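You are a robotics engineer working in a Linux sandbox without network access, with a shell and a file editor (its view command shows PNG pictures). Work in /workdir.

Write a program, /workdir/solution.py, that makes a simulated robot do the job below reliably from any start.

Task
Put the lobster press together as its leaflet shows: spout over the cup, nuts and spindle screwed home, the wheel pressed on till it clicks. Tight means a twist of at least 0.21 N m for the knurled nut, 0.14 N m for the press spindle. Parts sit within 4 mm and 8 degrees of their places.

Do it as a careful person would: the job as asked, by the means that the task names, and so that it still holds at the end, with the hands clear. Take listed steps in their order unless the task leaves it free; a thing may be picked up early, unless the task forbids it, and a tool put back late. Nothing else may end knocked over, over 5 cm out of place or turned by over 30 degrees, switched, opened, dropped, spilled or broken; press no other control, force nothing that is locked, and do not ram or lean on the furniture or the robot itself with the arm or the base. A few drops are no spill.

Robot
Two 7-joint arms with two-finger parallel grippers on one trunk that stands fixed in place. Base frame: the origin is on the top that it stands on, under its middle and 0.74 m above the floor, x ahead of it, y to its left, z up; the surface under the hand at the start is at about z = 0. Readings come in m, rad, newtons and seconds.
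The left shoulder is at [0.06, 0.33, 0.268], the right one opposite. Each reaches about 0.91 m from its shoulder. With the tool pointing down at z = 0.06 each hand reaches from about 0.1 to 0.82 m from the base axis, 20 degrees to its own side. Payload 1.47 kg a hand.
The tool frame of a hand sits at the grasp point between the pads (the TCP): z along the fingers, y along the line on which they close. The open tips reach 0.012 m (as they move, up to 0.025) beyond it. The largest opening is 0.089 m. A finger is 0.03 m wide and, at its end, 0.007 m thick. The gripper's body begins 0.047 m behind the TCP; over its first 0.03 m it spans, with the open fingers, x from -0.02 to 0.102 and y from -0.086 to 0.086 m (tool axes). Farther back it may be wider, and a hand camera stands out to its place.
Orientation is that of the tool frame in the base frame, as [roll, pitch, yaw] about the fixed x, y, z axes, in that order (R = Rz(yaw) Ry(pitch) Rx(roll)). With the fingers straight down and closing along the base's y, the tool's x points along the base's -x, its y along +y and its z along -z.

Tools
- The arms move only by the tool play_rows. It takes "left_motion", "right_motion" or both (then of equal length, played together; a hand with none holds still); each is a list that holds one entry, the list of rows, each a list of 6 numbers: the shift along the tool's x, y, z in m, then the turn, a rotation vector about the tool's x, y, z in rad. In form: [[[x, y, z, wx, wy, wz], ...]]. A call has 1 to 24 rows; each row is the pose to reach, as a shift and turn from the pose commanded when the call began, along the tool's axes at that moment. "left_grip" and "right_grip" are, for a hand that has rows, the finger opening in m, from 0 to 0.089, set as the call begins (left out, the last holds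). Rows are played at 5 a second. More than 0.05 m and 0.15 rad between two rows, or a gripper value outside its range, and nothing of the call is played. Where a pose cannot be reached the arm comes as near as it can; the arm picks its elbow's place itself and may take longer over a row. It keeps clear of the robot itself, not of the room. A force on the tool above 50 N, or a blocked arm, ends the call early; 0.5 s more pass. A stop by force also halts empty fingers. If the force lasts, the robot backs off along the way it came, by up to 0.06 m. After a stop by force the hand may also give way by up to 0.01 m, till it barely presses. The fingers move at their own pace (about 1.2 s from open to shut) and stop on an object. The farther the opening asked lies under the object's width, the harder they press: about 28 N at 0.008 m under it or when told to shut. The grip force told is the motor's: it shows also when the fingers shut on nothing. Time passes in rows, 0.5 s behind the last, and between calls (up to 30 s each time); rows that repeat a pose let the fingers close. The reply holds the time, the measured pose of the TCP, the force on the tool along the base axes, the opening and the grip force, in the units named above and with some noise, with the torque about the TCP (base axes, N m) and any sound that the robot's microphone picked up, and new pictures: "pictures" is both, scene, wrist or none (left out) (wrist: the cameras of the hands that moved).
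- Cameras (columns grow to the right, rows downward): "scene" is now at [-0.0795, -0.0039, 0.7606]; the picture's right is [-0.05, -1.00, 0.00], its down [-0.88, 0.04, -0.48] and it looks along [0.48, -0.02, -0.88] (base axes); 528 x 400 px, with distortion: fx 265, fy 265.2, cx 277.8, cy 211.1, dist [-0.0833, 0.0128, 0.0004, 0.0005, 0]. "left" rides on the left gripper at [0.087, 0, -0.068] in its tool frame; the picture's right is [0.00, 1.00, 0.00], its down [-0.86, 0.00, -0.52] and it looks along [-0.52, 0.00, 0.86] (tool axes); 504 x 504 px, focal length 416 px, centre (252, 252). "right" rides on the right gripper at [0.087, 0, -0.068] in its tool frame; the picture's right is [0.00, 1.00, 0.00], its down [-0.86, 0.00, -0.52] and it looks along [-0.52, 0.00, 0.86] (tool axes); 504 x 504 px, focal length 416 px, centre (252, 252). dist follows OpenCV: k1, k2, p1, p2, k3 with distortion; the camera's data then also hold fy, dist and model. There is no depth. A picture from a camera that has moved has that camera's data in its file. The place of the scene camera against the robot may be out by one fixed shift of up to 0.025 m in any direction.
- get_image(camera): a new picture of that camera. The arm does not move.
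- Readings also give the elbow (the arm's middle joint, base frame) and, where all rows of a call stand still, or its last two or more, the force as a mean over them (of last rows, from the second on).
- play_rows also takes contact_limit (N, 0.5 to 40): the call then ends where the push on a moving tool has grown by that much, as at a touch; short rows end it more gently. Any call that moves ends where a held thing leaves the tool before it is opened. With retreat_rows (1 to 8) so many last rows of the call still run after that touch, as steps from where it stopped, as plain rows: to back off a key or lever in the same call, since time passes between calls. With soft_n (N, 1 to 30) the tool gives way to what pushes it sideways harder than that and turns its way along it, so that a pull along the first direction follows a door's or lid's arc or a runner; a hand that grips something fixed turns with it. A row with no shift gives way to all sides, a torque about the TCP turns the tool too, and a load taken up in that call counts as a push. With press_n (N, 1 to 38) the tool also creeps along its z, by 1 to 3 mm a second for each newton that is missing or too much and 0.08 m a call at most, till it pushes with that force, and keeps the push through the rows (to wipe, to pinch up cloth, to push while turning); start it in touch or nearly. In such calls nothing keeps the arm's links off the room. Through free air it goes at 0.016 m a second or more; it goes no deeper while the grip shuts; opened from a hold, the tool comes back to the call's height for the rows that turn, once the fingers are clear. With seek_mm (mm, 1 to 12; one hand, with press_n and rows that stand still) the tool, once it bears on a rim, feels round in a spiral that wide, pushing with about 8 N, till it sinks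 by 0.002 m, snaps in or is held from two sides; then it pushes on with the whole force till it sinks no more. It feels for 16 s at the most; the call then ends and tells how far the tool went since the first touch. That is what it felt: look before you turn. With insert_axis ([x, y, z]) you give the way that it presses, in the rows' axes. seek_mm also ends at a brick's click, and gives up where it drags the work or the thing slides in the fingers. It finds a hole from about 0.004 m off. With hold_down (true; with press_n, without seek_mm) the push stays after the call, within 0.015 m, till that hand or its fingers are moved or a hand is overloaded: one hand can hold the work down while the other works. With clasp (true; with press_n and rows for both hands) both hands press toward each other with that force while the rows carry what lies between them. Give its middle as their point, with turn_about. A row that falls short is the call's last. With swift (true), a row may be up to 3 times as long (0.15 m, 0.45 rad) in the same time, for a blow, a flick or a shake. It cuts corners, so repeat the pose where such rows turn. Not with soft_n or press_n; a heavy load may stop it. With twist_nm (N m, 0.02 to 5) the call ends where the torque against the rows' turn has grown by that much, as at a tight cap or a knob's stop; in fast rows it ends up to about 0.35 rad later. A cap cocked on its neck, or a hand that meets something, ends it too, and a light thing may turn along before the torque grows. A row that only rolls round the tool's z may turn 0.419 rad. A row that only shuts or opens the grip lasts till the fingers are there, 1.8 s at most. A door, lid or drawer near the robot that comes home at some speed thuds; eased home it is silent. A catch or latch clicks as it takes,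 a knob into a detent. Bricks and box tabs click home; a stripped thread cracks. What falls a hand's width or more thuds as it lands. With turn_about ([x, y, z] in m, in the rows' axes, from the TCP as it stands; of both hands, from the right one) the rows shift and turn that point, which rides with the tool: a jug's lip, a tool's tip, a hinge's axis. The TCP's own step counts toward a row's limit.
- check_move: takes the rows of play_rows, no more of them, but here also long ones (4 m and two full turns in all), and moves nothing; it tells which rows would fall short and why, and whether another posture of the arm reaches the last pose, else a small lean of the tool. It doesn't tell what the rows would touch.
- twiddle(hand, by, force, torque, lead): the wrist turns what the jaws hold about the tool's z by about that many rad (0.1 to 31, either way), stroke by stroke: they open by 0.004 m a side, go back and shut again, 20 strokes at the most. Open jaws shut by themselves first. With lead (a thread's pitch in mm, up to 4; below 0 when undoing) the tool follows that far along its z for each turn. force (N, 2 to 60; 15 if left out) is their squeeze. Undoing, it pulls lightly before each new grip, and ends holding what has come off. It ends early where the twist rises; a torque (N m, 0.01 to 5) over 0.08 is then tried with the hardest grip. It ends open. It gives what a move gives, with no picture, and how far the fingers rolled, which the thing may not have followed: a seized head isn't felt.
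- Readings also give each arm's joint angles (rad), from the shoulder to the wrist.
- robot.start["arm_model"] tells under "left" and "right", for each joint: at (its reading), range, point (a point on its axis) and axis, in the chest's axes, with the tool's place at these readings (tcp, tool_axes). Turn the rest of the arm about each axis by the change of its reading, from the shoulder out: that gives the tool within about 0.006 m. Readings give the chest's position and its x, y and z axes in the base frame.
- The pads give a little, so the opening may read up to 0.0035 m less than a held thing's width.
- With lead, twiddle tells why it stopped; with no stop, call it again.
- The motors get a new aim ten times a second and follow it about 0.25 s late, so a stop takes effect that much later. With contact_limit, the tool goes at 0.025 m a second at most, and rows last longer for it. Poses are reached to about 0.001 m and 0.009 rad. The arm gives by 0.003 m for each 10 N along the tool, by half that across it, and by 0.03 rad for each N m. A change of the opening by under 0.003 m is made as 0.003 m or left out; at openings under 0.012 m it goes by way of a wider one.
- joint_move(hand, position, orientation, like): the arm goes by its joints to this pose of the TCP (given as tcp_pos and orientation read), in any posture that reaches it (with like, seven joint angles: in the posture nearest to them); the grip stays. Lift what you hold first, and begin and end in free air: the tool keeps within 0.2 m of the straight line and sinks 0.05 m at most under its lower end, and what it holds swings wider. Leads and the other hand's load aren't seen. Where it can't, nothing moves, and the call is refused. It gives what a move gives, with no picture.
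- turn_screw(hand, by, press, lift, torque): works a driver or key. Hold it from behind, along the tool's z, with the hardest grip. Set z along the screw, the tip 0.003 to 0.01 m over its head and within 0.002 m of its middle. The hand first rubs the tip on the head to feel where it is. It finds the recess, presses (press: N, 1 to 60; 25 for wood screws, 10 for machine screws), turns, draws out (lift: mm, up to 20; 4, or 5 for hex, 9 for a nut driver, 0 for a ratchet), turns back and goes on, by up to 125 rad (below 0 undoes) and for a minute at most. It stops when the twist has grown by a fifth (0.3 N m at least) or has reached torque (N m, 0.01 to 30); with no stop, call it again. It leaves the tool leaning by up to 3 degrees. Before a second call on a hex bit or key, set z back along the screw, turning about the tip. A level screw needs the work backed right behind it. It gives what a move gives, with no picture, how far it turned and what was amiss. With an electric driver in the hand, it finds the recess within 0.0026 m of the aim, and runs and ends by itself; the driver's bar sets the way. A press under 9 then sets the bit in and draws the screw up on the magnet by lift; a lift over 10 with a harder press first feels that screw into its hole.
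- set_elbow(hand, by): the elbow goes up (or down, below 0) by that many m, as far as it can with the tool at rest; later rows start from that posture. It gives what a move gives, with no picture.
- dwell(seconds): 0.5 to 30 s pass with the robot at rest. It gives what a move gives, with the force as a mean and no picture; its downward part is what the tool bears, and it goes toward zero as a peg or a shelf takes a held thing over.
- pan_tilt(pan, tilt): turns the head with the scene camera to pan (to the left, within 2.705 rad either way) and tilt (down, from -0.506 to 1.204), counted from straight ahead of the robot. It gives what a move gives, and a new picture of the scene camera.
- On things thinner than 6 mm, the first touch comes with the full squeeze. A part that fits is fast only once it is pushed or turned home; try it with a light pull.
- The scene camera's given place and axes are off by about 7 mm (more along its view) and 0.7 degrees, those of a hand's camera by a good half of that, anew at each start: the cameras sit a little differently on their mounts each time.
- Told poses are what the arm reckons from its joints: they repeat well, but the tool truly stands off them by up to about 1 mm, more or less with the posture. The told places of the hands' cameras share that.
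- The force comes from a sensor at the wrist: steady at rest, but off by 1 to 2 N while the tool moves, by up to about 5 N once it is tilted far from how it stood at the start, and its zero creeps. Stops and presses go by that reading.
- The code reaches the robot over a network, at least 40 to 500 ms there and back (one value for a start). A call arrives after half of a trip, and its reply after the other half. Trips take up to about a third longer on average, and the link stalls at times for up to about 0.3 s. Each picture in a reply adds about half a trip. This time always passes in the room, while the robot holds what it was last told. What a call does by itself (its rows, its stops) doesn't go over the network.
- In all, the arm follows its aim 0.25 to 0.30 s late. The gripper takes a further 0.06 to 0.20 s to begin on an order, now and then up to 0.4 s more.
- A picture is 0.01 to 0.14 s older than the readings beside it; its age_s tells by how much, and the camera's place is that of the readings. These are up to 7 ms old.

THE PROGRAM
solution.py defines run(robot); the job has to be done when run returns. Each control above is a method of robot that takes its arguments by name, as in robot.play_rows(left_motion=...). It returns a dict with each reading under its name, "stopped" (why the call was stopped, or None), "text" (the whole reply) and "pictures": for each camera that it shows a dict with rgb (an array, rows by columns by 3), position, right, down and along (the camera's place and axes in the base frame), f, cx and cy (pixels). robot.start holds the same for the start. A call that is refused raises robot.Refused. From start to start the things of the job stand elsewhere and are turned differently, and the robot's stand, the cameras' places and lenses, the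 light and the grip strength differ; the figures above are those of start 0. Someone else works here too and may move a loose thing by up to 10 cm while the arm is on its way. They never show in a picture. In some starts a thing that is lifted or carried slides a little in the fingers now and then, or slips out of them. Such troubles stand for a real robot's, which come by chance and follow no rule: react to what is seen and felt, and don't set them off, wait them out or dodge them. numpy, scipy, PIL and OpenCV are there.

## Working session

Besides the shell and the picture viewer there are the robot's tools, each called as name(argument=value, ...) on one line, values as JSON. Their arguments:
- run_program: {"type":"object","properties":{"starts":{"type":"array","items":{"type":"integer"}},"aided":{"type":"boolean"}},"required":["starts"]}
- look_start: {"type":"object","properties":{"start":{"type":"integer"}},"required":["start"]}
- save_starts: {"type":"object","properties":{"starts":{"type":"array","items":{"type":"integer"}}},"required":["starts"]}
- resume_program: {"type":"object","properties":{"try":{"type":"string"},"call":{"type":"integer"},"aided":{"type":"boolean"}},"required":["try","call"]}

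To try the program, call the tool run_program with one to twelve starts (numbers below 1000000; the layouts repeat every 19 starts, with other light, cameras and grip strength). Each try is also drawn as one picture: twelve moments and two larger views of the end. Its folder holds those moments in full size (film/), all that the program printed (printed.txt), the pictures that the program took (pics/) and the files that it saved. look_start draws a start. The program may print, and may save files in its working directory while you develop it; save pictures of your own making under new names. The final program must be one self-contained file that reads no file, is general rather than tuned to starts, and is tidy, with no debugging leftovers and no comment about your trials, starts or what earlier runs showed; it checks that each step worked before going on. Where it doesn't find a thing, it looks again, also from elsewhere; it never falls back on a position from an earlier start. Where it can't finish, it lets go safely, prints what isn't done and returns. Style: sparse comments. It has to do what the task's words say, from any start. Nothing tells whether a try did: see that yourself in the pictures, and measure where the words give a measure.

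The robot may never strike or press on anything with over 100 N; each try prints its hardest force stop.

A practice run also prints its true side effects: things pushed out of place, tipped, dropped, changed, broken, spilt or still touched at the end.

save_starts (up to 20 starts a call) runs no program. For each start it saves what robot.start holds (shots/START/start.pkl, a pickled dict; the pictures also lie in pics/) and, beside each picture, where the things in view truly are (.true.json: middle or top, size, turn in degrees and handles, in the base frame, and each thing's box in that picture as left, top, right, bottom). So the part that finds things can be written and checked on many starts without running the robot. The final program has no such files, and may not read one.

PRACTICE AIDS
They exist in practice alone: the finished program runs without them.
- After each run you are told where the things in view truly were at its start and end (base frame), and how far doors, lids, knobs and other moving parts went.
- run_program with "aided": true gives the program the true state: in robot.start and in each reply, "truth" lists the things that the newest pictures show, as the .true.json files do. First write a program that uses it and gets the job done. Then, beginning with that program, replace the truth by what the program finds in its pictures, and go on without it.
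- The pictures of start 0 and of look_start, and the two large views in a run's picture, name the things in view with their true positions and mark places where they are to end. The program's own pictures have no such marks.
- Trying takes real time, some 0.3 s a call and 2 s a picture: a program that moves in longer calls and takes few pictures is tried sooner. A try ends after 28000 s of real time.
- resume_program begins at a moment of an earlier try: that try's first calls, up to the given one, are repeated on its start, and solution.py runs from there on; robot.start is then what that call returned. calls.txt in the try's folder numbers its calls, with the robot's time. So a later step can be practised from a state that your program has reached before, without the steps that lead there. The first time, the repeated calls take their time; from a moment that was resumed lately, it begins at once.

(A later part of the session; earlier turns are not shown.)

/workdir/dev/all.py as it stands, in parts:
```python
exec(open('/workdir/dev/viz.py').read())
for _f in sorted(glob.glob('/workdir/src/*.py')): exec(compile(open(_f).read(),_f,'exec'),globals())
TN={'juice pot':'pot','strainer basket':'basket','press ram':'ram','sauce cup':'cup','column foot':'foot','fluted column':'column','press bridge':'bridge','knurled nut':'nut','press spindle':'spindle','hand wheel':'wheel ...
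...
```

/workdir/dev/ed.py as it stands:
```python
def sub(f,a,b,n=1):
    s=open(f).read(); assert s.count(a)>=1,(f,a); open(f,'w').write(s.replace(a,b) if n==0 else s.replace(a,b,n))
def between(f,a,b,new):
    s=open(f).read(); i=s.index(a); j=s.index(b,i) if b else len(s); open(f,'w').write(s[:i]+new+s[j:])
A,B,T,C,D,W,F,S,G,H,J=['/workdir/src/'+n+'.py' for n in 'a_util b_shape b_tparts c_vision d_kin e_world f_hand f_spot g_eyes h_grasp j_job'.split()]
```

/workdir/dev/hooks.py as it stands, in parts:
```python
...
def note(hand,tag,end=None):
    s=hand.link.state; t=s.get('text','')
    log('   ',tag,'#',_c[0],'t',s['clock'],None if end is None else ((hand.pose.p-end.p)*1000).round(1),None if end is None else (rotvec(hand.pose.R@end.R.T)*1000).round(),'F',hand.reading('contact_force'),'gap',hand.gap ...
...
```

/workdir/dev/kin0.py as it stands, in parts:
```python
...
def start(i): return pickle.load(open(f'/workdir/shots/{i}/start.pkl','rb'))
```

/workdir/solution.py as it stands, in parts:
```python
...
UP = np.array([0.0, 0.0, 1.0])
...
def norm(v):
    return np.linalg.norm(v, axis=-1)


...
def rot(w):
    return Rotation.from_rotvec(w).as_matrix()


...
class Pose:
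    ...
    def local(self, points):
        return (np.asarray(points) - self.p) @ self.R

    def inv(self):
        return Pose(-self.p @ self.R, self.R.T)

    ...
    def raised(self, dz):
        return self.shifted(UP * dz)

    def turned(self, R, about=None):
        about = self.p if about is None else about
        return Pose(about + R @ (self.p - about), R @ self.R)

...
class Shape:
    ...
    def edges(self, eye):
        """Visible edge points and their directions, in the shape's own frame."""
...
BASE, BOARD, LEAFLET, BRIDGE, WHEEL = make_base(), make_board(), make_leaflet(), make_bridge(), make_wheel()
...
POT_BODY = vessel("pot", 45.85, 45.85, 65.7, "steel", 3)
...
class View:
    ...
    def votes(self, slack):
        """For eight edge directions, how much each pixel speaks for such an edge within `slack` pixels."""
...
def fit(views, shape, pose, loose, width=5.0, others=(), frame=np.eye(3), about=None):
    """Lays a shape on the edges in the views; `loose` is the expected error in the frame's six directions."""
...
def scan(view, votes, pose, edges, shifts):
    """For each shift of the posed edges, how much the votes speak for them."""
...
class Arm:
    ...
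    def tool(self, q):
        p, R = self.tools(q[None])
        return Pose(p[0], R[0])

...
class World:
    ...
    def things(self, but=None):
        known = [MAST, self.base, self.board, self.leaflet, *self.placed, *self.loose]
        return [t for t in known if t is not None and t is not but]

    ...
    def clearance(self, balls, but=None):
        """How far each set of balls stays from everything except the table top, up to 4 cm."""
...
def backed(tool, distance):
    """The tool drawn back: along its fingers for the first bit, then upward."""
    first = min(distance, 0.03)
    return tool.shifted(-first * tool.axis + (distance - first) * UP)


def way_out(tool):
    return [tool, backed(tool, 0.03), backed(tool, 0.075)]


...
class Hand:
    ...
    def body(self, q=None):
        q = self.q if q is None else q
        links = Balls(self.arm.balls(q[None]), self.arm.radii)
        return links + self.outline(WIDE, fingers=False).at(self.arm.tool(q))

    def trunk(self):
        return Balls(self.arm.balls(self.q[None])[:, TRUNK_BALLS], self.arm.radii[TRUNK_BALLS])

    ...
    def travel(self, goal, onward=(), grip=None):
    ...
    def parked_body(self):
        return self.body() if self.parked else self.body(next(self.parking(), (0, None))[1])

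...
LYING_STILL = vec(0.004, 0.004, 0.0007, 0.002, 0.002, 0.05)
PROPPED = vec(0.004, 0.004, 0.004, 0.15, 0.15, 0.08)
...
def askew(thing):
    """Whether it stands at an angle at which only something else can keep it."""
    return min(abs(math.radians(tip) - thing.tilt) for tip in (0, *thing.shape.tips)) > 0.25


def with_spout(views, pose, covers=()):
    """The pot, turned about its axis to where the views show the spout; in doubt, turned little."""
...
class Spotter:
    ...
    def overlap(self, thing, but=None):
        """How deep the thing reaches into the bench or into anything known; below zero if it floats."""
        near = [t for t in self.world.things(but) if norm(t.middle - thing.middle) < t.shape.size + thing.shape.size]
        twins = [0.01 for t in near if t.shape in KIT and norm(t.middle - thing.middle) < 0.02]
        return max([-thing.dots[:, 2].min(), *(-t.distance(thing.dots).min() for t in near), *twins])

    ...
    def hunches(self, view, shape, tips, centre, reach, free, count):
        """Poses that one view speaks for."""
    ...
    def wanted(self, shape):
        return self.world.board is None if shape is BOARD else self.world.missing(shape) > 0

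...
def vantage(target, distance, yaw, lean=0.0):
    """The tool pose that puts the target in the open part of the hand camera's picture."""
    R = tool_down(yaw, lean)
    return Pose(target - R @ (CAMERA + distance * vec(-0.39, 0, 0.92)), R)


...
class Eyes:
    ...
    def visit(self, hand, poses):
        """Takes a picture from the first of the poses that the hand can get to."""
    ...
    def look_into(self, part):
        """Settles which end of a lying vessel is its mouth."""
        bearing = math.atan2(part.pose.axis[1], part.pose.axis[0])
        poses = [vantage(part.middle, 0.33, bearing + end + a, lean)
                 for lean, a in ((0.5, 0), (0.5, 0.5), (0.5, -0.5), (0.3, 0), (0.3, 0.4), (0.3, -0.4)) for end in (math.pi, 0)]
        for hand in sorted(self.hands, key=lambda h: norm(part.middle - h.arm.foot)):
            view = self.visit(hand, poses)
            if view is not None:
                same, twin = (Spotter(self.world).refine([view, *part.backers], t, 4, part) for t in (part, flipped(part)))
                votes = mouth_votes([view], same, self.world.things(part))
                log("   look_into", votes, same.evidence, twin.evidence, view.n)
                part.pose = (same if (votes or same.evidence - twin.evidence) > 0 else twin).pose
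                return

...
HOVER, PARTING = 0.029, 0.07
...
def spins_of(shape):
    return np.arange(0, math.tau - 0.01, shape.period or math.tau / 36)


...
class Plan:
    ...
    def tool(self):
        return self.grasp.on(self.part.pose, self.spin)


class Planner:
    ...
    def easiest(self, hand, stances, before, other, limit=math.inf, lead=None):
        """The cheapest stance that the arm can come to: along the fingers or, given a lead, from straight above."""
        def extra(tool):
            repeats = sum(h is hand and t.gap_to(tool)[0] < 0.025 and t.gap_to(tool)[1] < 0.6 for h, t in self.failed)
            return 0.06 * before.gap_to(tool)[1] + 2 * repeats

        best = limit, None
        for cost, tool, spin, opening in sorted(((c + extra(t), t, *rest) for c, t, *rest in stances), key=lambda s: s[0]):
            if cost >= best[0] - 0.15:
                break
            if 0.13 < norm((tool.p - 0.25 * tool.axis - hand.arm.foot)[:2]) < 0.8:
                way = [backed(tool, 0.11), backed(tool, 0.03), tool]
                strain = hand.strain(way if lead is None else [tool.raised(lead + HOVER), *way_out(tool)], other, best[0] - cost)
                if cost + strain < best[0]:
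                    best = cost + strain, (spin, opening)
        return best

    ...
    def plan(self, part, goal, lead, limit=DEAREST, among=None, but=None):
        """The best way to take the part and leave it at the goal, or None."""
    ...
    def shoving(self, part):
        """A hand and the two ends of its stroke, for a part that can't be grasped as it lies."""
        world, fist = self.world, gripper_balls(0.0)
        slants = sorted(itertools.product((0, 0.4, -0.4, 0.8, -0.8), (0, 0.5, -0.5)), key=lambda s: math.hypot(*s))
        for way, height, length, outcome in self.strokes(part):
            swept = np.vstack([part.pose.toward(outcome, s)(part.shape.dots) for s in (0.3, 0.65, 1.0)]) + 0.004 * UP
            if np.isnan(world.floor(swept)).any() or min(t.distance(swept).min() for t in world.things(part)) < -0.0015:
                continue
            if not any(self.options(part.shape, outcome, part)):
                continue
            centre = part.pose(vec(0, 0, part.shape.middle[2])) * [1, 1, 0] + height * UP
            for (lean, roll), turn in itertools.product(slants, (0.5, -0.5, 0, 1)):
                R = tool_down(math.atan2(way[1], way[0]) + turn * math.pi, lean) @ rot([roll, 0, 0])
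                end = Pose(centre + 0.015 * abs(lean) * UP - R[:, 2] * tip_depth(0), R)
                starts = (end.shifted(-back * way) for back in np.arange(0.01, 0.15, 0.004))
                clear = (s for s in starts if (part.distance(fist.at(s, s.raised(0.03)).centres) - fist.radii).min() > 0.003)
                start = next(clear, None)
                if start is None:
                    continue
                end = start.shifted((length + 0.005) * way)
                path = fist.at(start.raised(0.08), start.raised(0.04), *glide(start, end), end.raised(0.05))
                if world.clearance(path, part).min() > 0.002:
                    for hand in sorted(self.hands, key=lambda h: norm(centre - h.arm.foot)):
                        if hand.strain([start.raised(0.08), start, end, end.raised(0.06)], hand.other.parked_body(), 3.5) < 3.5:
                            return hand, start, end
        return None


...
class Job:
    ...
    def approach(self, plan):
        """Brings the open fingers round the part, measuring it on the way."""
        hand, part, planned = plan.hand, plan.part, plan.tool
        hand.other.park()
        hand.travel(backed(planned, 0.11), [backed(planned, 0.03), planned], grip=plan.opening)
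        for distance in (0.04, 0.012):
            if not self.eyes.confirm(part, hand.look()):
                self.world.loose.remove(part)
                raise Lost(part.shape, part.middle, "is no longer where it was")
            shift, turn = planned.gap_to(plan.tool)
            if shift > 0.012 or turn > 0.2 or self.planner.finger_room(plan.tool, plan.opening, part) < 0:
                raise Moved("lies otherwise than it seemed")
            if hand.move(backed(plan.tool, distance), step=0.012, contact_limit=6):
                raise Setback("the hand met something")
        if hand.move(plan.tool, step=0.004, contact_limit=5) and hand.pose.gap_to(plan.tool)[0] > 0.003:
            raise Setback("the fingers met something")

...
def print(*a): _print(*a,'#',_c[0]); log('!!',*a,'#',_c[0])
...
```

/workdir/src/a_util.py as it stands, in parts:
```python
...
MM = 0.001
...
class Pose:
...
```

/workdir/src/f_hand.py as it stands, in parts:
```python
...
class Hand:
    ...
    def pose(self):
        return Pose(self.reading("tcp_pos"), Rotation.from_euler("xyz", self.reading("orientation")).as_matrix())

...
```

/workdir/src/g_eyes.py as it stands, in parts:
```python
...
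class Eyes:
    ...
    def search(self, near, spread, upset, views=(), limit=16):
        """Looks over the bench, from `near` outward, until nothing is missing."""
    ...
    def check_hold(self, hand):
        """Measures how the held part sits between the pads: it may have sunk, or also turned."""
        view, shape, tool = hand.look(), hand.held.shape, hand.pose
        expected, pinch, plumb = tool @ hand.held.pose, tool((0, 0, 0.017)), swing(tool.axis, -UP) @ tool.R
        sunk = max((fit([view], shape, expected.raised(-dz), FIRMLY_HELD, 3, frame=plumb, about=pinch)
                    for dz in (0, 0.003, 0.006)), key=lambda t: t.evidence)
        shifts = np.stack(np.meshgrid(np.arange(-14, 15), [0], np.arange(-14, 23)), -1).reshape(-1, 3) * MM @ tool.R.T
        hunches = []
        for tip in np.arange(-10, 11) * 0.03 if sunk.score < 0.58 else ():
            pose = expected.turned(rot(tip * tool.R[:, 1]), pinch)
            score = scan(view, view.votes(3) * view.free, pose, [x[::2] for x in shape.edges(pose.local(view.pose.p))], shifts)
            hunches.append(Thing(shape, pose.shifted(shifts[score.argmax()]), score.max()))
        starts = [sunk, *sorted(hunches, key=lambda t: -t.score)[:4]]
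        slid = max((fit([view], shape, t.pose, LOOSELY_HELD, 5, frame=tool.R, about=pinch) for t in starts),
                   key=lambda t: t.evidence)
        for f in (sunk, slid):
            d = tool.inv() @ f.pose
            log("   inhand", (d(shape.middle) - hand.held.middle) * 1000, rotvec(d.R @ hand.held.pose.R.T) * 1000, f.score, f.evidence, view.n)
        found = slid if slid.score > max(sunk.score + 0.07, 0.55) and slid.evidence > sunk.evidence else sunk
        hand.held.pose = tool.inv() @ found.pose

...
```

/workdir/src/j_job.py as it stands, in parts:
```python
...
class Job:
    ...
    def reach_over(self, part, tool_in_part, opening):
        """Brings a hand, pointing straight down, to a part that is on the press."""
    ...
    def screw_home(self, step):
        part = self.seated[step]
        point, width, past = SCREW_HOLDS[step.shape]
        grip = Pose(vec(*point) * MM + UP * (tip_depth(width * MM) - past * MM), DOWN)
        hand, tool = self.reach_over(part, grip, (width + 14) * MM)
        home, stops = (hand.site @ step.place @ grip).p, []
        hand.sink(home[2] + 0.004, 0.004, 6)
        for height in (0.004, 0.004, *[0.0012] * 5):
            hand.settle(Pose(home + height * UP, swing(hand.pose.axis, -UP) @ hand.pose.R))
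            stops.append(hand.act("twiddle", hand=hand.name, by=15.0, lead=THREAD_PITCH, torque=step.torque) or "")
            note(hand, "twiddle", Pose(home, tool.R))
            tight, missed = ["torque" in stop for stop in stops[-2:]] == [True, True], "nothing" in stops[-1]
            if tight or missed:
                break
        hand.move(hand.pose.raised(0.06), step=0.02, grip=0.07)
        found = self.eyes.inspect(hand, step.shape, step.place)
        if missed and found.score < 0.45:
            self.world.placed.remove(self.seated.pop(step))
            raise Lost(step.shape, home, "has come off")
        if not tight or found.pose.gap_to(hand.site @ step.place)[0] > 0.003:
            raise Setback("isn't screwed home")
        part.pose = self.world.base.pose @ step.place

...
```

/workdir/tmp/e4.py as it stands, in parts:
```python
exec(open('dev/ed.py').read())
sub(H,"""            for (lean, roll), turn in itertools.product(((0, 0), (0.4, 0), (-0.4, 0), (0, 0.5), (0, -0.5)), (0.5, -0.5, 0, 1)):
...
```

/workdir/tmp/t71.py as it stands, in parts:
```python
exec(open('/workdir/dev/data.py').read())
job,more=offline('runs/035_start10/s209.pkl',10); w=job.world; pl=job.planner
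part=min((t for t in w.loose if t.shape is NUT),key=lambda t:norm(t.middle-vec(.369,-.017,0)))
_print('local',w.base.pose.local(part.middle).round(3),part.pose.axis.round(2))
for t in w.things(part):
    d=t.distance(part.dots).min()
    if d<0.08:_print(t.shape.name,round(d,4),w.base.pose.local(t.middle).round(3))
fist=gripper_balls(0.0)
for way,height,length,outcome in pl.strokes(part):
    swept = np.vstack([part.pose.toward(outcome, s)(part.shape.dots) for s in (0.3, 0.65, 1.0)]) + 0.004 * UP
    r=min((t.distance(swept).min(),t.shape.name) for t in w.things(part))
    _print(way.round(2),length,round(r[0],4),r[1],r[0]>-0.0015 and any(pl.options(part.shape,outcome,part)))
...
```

```bash
cd /workdir; cat > dev/final.py <<'EOF'
# builds solution.py from src without the dev calls
import glob,re,ast
s=''.join(open(f).read() for f in sorted(glob.glob('/workdir/src/*.py')))
a='''        for f in (sunk, slid):
            d = tool.inv() @ f.pose
'''
assert a in s; s=s.replace(a,'')
s=re.sub(r'(?m)^ +(log|note)\(.*\n','',s)
assert not re.search(r'\b(snap\(|note\(|_c\[|\.n\b)',s) and not re.search(r'(?<!\.)\blog\(',s)
tree=ast.parse(s); open('/workdir/solution.py','w').write(s)
names=[n for n in ast.walk(tree) if isinstance(n,ast.Name)]; attrs=[n for n in ast.walk(tree) if isinstance(n,ast.Attribute)]
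loaded={n.id for n in names if isinstance(n.ctx,ast.Load)}|{n.attr for n in attrs if isinstance(n.ctx,ast.Load)}
for n in ast.walk(tree):
    if isinstance(n,(ast.FunctionDef,ast.ClassDef)) and n.name not in loaded and not n.name.startswith('__') and n.name!='run': print('unused def',n.name)
    if isinstance(n,ast.FunctionDef):
        L={m.id for m in ast.walk(n) if isinstance(m,ast.Name) and isinstance(m.ctx,ast.Load)}
        for v in {m.id for m in ast.walk(n) if isinstance(m,ast.Name) and isinstance(m.ctx,ast.Store)}|{a.arg for a in n.args.args}:
            if v not in L and v not in('_','self'): print('unused local',n.name,v)
for v in {n.id for n in names if isinstance(n.ctx,ast.Store)}|{n.attr for n in attrs if isinstance(n.ctx,ast.Store)}:
    if v not in loaded and v!='_': print('never read',v)
L=s.split('\n'); print(len(L),'lines; longest',max(map(len,L)),'; over 130:',[i+1 for i,l in enumerate(L) if len(l)>130],'; comments',sum(l.strip().startswith('#') for l in L),'docstrings',s.count('"""')//2)
EOF
python dev/final.py; sed -n 1,94p src/c_vision.py; sed -n 1,31p src/g_eyes.py; sed -n 1,38p src/b_tparts.py
```

```text
unused local screw_home tool
2448 lines; longest 140 ; over 130: [644, 1002, 1369, 1402] ; comments 15 docstrings 113

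# ---------------------------------------------------------------- pictures

def tip_depth(gap):
    """How far the fingertips stand out beyond the tool point at this opening."""
    return float(np.interp(gap, [0, 0.02, 0.032, 0.05, 0.07, 0.089], [24.5, 25, 24.7, 22.6, 18.6, 12.1])) * MM


def finger_blocks(gap):
    half, tip = gap / 2 / MM, tip_depth(gap) / MM
    sizes = [((-15, half, tip - 42), (15.5, half + 7.8, tip)),
             ((-8, half + 6, tip - 45), (8, half + 13, tip - 10)),
             ((-15, half + 2, tip - 75), (15, half + 21, tip - 39)),
             ((-8, half + 15, tip - 80), (8, half + 45, tip - 46))]
    return [Block(low, high, frame=Pose(R=np.diag([1.0, side, 1.0]))) for side in (-1, 1) for low, high in sizes]


def told_pose(picture):
    return Pose(picture["position"], np.array([picture[k] for k in ("right", "down", "along")]).T)


def sample(image, uv):
    uv = uv.astype(np.float32)
    return cv2.remap(image, uv[..., 0], uv[..., 1], cv2.INTER_CUBIC, borderMode=cv2.BORDER_REPLICATE)


class View:
    """A picture with its camera's pose, its edge field and its colour classes."""

    def __init__(self, picture, pose):
        self.rgb, self.f, self.pose = np.ascontiguousarray(picture["rgb"]), picture["f"], pose
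        self.centre = vec(picture["cx"], picture["cy"]) - 0.5
        self.frame = np.ones(self.rgb.shape[:2], np.uint8)
        if "dist" in picture:
            self.straighten(picture)
        self.frame[:3] = self.frame[-3:] = self.frame[:, :3] = self.frame[:, -3:] = 0
        self.free, self.vote_maps, self.tool, self.gap = self.frame, {}, None, None
        self.analyse()

    def mount_on(self, tool, mount, gap):
        self.tool, self.gap, self.pose, self.free = tool, gap, tool @ mount, self.frame.copy()
        for block in finger_blocks(gap):
            self.blank(tool(block.corners()), 3)

    def straighten(self, picture):
        lens = np.array([[self.f, 0, self.centre[0]], [0, picture.get("fy", self.f), self.centre[1]], [0, 0, 1]])
        self.f, self.centre = self.f * 1.4, self.centre * 1.5
        plain = np.array([[self.f, 0, self.centre[0]], [0, self.f, self.centre[1]], [0, 0, 1]])
        size = tuple(int(1.5 * n) for n in self.rgb.shape[1::-1])
        maps = cv2.initUndistortRectifyMap(lens, np.array(picture["dist"], float), None, plain, size, cv2.CV_32FC1)
        self.rgb = cv2.remap(self.rgb, *maps, cv2.INTER_CUBIC, borderMode=cv2.BORDER_REPLICATE)
        self.frame = cv2.remap(self.frame, *maps, cv2.INTER_NEAREST)

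    def blank(self, points, margin):
        """Leaves out the part of the picture that a convex body covers."""
        ahead = points[self.pose.local(points)[:, 2] > 0.02]
        if len(ahead) > 2:
            hull = cv2.convexHull(self.project(ahead).round().astype(np.int32))
            cv2.fillConvexPoly(self.free, hull, 0)
            cv2.polylines(self.free, [hull], True, 0, 2 * margin)

    def analyse(self):
        image = cv2.GaussianBlur(self.rgb.astype(np.float32), (0, 0), 0.8)
        self.light = light = image.mean(2)
        plain = (np.ptp(image, axis=2) < 0.22 * light) & (light > 50) & (light < 235)
        if plain.sum() > 500:
            white = np.median(image[plain] / light[plain, None], 0)
            image = image / white
        red, green, blue = image.transpose(2, 0, 1)
        self.field = np.zeros(light.shape + (2,), np.float32)
        for layer in (light, 0.5 * (red + green) - blue, red - green):
            layer = layer - 0.7 * cv2.GaussianBlur(layer, (0, 0), 4)
            gx, gy = (cv2.Scharr(layer, cv2.CV_32F, *d, scale=1 / 32) for d in ((1, 0), (0, 1)))
            self.field += np.dstack([gx * gx - gy * gy, 2 * gx * gy])
        self.field /= (cv2.GaussianBlur(light, (0, 0), 10)[..., None] + 60) ** 2
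        self.grain = max(0.006, 2.6 * math.sqrt(np.percentile(norm(self.field)[self.free > 0], 35)))
        self.yellow, self.red = np.log((green + 8) / (blue + 8)), np.log((red + 8) / (green + 8))

    def votes(self, slack):
        """For eight edge directions, how much each pixel speaks for such an edge within `slack` pixels."""
        if slack not in self.vote_maps:
            energy = norm(self.field)
            ridge = energy >= 0.75 * cv2.dilate(energy, np.ones((3, 3)))
            disc = cv2.getStructuringElement(cv2.MORPH_ELLIPSE, (2 * slack + 1,) * 2)
            maps = []
            for a in np.arange(8) * math.pi / 4:
                agreement = np.maximum(self.field @ np.float32([math.cos(a), math.sin(a)]) / (energy + 1e-12), 0)
                near = cv2.dilate(ridge * agreement ** 3 * energy / (energy + np.float32(self.grain ** 2)), disc)
                near = cv2.GaussianBlur(near, (0, 0), 0.5 * slack)
                maps.append(near - 0.12 - 0.6 * cv2.blur(near, (41, 41)))
            self.vote_maps[slack] = np.array(maps, np.float32)
        return self.vote_maps[slack]

    def project(self, points):


# ---------------------------------------------------------------- finding things

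FIRMLY_HELD = vec(0.0005, 0.0003, 0.002, 0.003, 0.003, 0.003)
LOOSELY_HELD = vec(0.003, 0.0006, 0.003, 0.01, 0.06, 0.01)
SEATED = vec(0.001, 0.001, 0.001, 0.005, 0.005, 0.04)
FINGER_EDGES = [[(15, 46.4, 11.5), (15, 50.4, 11.5)], [(12, 44.4, 11.2), (-11, 44.4, 11.2)],
                [(-14.05, 44.4, 8.2), (-14.05, 44.4, -8.8)], [(15, 52.2, 10), (15, 52.2, -4)]]
FINGERS = Shape("fingers", [Tube([(0, 0, -60), (0, 0, -61)], 0.1)],
                [np.array(edge) * [1, side, 1] for edge in FINGER_EDGES for side in (-1, 1)], math.tau, 1)


def mount_by_fingers(views, mount):
    """Shifts the camera so that the wide-open fingers are where all the pictures show them."""
    lens = copy.copy(views[0])
    lens.pose = mount
    field = np.mean([v.field / np.sqrt(norm(v.field)[..., None] + 1e-9) for v in views], 0)
    field = cv2.GaussianBlur(field.astype(np.float32), (0, 0), 1.2)
    points, along = (np.vstack(x) for x in zip(*FINGERS.creases))
    tx, ty = unit(lens.project(points + 1e-4 * along) - lens.project(points)).T
    across, deep = np.arange(-13, 13.1, 0.5) * MM, np.arange(-12, 12.1, 1.0) * MM
    shifts = np.stack(np.meshgrid(across, across, deep), -1).reshape(-1, 3) @ mount.R.T
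    scores = []
    for some in np.array_split(shifts, 16):
        found = sample(field, lens.project(points - some[:, None]))
        scores.append(found[..., 0] @ (ty * ty - tx * tx) - found[..., 1] @ (2 * tx * ty))
    return mount.shifted(shifts[np.concatenate(scores).argmax()])


def calibrate(views, base, mount):


# ---------------------------------------------------------------- the press (sizes in mm)

def rings(*pairs, x=0.0, y=0.0):
    return [hoop(r, z, x, y) for r, z in pairs]


def vessel(name, foot, rim, height, stuff, step):
    inner, floor = rim - 2.45, (foot - 2.35, 3.8)
    outline = [(0, 0), (foot - 2, 0), (foot, 2), (rim, height), (inner, height), floor, (0, floor[1])]
    return Shape(name, [Lathe(outline, stuff=stuff)], rings(*outline[1 if stuff == "copper" else 2:6]), 0.0, step, (89, 180))


def make_base():
    solids, lines = [Block((-117.5, -107.5, 0), (61.5, 107.5, 19.9), "dark", rounding=3.6)], []
    for inner, outer, x in ((47.15, 51, 0), (21.4, 25.2, -82)):
        solids.append(Lathe([(inner, 20), (outer, 20), (outer, 25.35), (inner, 25.35)], (x, 0, 0), "brass"))
        lines += rings((inner, 25.35), (outer, 25.35), x=x)
    for side in (-1, 1):
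        solids.append(Lathe([(0, 20), (4.75, 20), (4.75, 166.8), (3.8, 167.8), (0, 167.8)], (0, 80 * side, 0)))
        lines += rings((4, 167.8), y=80 * side) + rings((5.6, 20.3), x=-98, y=88 * side)
    return Shape("base", solids, lines, math.tau, 3)


def make_board():
    plate = Block((-109.5, -114.5, 0), (109.5, 114.5, 8), "wood")
    holder = Lathe([(6.5, 8), (12.5, 8), (12.5, 37), (6.5, 37)], (22, 80, 0), "wood")
    pegs = [Lathe([(0, 8), (4.5, 8), (4.5, 24), (0, 24)], (80, y, 0), "wood") for y in (20, 80)]
    return Shape("board", [plate, holder, *pegs], plate.lines() + rings((6.5, 37), (12.5, 37), x=22, y=80), math.tau, 4)


def make_leaflet():
    sheet = Block((0, -210, 0), (1, 210, 297), "paper", Pose(R=rot([0, 0.468, 0])))
    flap = Block((0, -210, 0), (193, 210, 1), "paper")
    return Shape("leaflet", [sheet, flap], [sheet.lines()[i] for i in (1, 2, 6, 9)], math.tau, 8)
```

```bash
cd /workdir; cat > tmp/e5.py <<'EOF'
exec(open('dev/ed.py').read())
sub(J,"hand, tool = self.reach_over(part, grip, (width + 14) * MM)","hand, _ = self.reach_over(part, grip, (width + 14) * MM)")
sub(J,"""note(hand, "twiddle", Pose(home, tool.R))""","""note(hand, "twiddle", Pose(home, hand.pose.R))""")
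EOF
python tmp/e5.py; python dev/final.py; awk 'length>126 {print FILENAME":"FNR": "$0}' src/*.py | grep -v "log("
```

```text
2448 lines; longest 140 ; over 130: [644, 1002, 1369, 1402] ; comments 15 docstrings 113
src/c_vision.py:216:     x, y, z = (shifts @ view.pose.R).astype(np.float32).T[:, :, None] + view.pose.local(pose(points)).astype(np.float32).T[:, None]
src/f_hand.py:134:         pairs = sorted(itertools.product(starts, goals), key=lambda p: p[0][0] + p[1][0] + norm((p[0][2] - p[1][2]) * self.LEVERS))
src/f_spot.py:135:         plausible = -0.0045 < self.overlap(propped, but) < 0.0025 and propped.score > flat.score + 0.05 and propped.evidence > flat.evidence
src/f_spot.py:168:             rivals = [with_spout(views, fit(views, POT_BODY, hunch.pose, PROPPED if askew(hunch) else LYING_STILL, 7, covers).pose)]
src/f_spot.py:192:             for hunch in itertools.chain(earlier, self.hunches(view, shape, tips, centre, 0.3, free, 8 if shape in upset else 4)):
src/f_spot.py:193:                 if not self.wanted(shape) or self.overlap(hunch) > 0.009 or any(norm(hunch.middle - p) < 0.025 for p in tried):
src/f_spot.py:199:                 self.suspects = [s for s in self.suspects if s.shape is not found.shape or norm(s.middle - found.middle) > 0.03]
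src/g_eyes.py:217:                  for lean, a in ((0.5, 0), (0.5, 0.5), (0.5, -0.5), (0.3, 0), (0.3, 0.4), (0.3, -0.4)) for end in (math.pi, 0)]
src/g_eyes.py:254:             score = scan(view, view.votes(3) * view.free, pose, [x[::2] for x in shape.edges(pose.local(view.pose.p))], shifts)
src/g_eyes.py:279:                 views += filter(None, [self.visit(hand, [vantage(goal(shape.middle), d, a) for a in yaws for d in (0.25, 0.36)])])
src/h_grasp.py:132:                 strain = hand.strain(way if lead is None else [tool.raised(lead + HOVER), *way_out(tool)], other, best[0] - cost)
src/h_grasp.py:194:         """A way to put the part down elsewhere: from where it can go on to the goal, more upright, or freer to be stood up."""
src/h_grasp.py:221:         for tip, turn, x, y, spin in itertools.product((1.57, 1.3, 1.85), (0, 0.6, -0.6), (0.4, 0.3), (0, 0.1), spins_of(shape)):
src/h_grasp.py:272:             yield way, top - 0.16 * (top - low), 0.8 * (top - low), part.pose.turned(rot(np.cross(UP, way) * math.pi / 2), edge)
src/h_grasp.py:274:         others = [self.hands[0].trunk() + self.hands[1].trunk(), *(t for t in self.world.things(part) if t.shape is not BOARD)]
src/h_grasp.py:302:                         if hand.strain([start.raised(0.08), start, end, end.raised(0.06)], hand.other.parked_body(), 3.5) < 3.5:
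```

```bash
cd /workdir; cat > tmp/e6.py <<'EOF'
exec(open('dev/ed.py').read())
sub(C,"""    x, y, z = (shifts @ view.pose.R).astype(np.float32).T[:, :, None] + view.pose.local(pose(points)).astype(np.float32).T[:, None]
""","""    places = view.pose.local(pose(points)).astype(np.float32)
    x, y, z = (shifts @ view.pose.R).astype(np.float32).T[:, :, None] + places.T[:, None]
""")
sub(F,"""        pairs = sorted(itertools.product(starts, goals), key=lambda p: p[0][0]""","""        pairs = sorted(itertools.product(starts, goals),
                       key=lambda p: p[0][0]""")
sub(S,"""        plausible = -0.0045 < self.overlap(propped, but) < 0.0025 and propped.score > flat.score + 0.05 and propped.evidence > flat.evidence
""","""        clearer = propped.score > flat.score + 0.05 and propped.evidence > flat.evidence
        plausible = clearer and -0.0045 < self.overlap(propped, but) < 0.0025
""")
sub(S,"""            rivals = [with_spout(views, fit(views, POT_BODY, hunch.pose, PROPPED if askew(hunch) else LYING_STILL, 7, covers).pose)]
""","""            body = fit(views, POT_BODY, hunch.pose, PROPPED if askew(hunch) else LYING_STILL, 7, covers)
            rivals = [with_spout(views, body.pose)]
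""")
sub(S,"""            for hunch in itertools.chain(earlier, self.hunches(view, shape, tips, centre, 0.3, free, 8 if shape in upset else 4)):
                if not self.wanted(shape) or self.overlap(hunch) > 0.009 or any(norm(hunch.middle - p) < 0.025 for p in tried):
""","""            fresh = self.hunches(view, shape, tips, centre, 0.3, free, 8 if shape in upset else 4)
            for hunch in itertools.chain(earlier, fresh):
                again = any(norm(hunch.middle - p) < 0.025 for p in tried)
                if again or not self.wanted(shape) or self.overlap(hunch) > 0.009:
""")
sub(S,"""                self.suspects = [s for s in self.suspects if s.shape is not found.shape or norm""","""                self.suspects = [s for s in self.suspects
                                 if s.shape is not found.shape or norm""")
sub(G,"""        poses = [vantage(part.middle, 0.33, bearing + end + a, lean)
                 for lean, a in ((0.5, 0), (0.5, 0.5), (0.5, -0.5), (0.3, 0), (0.3, 0.4), (0.3, -0.4)) for end in (math.pi, 0)]
""","""        slants = (0.5, 0), (0.5, 0.5), (0.5, -0.5), (0.3, 0), (0.3, 0.4), (0.3, -0.4)
        poses = [vantage(part.middle, 0.33, bearing + end + a, lean) for lean, a in slants for end in (math.pi, 0)]
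""")
sub(G,"""            score = scan(view, view.votes(3) * view.free, pose, [x[::2] for x in shape.edges(pose.local(view.pose.p))], shifts)
""","""            edges = [x[::2] for x in shape.edges(pose.local(view.pose.p))]
            score = scan(view, view.votes(3) * view.free, pose, edges, shifts)
""")
sub(G,"""                views += filter(None, [self.visit(hand, [vantage(goal(shape.middle), d, a) for a in yaws for d in (0.25, 0.36)])])
""","""                poses = [vantage(goal(shape.middle), d, a) for a in yaws for d in (0.25, 0.36)]
                views += filter(None, [self.visit(hand, poses)])
""")
sub(H,"""                way = [backed(tool, 0.11), backed(tool, 0.03), tool]
                strain = hand.strain(way if lead is None else [tool.raised(lead + HOVER), *way_out(tool)], other, best[0] - cost)
""","""                way = way_in(tool) if lead is None else [tool.raised(lead + HOVER), *way_out(tool)]
                strain = hand.strain(way, other, best[0] - cost)
""")
sub(F,"""def way_out(tool):""","""def way_in(tool):
    return [backed(tool, 0.11), backed(tool, 0.03), tool]


def way_out(tool):""")
sub(J,"""hand.travel(backed(planned, 0.11), [backed(planned, 0.03), planned], grip=plan.opening)""","""hand.travel(way_in(planned)[0], way_in(planned)[1:], grip=plan.opening)""")
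sub(H,"A way to put the part down elsewhere: from where it can go on to the goal, more upright, or freer to be stood up.","A way to put the part down where it can go on to the goal, is more upright, or is freer to be stood up.")
sub(H,"""        for tip, turn, x, y, spin in itertools.product((1.57, 1.3, 1.85), (0, 0.6, -0.6), (0.4, 0.3), (0, 0.1), spins_of(shape)):
""","""        choices = (1.57, 1.3, 1.85), (0, 0.6, -0.6), (0.4, 0.3), (0, 0.1), spins_of(shape)
        for tip, turn, x, y, spin in itertools.product(*choices):
""")
sub(H,"""            yield way, top - 0.16 * (top - low), 0.8 * (top - low), part.pose.turned(rot(np.cross(UP, way) * math.pi / 2), edge)
""","""            outcome = part.pose.turned(rot(np.cross(UP, way) * math.pi / 2), edge)
            yield way, top - 0.16 * (top - low), 0.8 * (top - low), outcome
""")
sub(H,"""        others = [self.hands[0].trunk() + self.hands[1].trunk(), *(t for t in self.world.things(part) if t.shape is not BOARD)]
""","""        others = [hand.trunk() for hand in self.hands] + [t for t in self.world.things(part) if t.shape is not BOARD]
""")
sub(H,"""                if world.clearance(path, part).min() > 0.002:
                    for hand in sorted(self.hands, key=lambda h: norm(centre - h.arm.foot)):
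                        if hand.strain([start.raised(0.08), start, end, end.raised(0.06)], hand.other.parked_body(), 3.5) < 3.5:
""","""                if world.clearance(path, part).min() > 0.002:
                    stroke = [start.raised(0.08), start, end, end.raised(0.06)]
                    for hand in sorted(self.hands, key=lambda h: norm(centre - h.arm.foot)):
                        if hand.strain(stroke, hand.other.parked_body(), 3.5) < 3.5:
""")
EOF
python tmp/e6.py; python dev/final.py; python tmp/t71.py | tail -1; python dev/sim2.py 7.1 | cut -c1-300; python tmp/t70.py 3.1 | tail -1; cp -r src tmp/src_bak10; cp solution.py tmp/final_v1.py; python -c "import solution"
```

```text
2464 lines; longest 126 ; over 130: [] ; comments 15 docstrings 113
RES ('left', array([ 0.3252232 , -0.01902049,  0.03684088]), array([ 0.36423609, -0.02785196,  0.03684088]), array([ 0.7198543 ,  0.32860042, -0.61141766])) 1.7007602069999996
7 1 ok | pot l0.6 !pot: DROP0 [-50. 203.]. pot l0.1 1s; nut l0.5 !nut: is no longer where it was. nut l0.1 1s; nut l0.3 !nut: is no longer where it was. !nut: DROP0 [-162.   20.]. nut l0.1 1s; whee l0.2 l0.3 !wheel: the wheel had to be set down elsewhere first. whee r0.8 2s; | cpu 15
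3 1 [0.39 0.46 0.01] left 0.0 lean 0.0 ['right'] tilt 0.0 1 1 0
```

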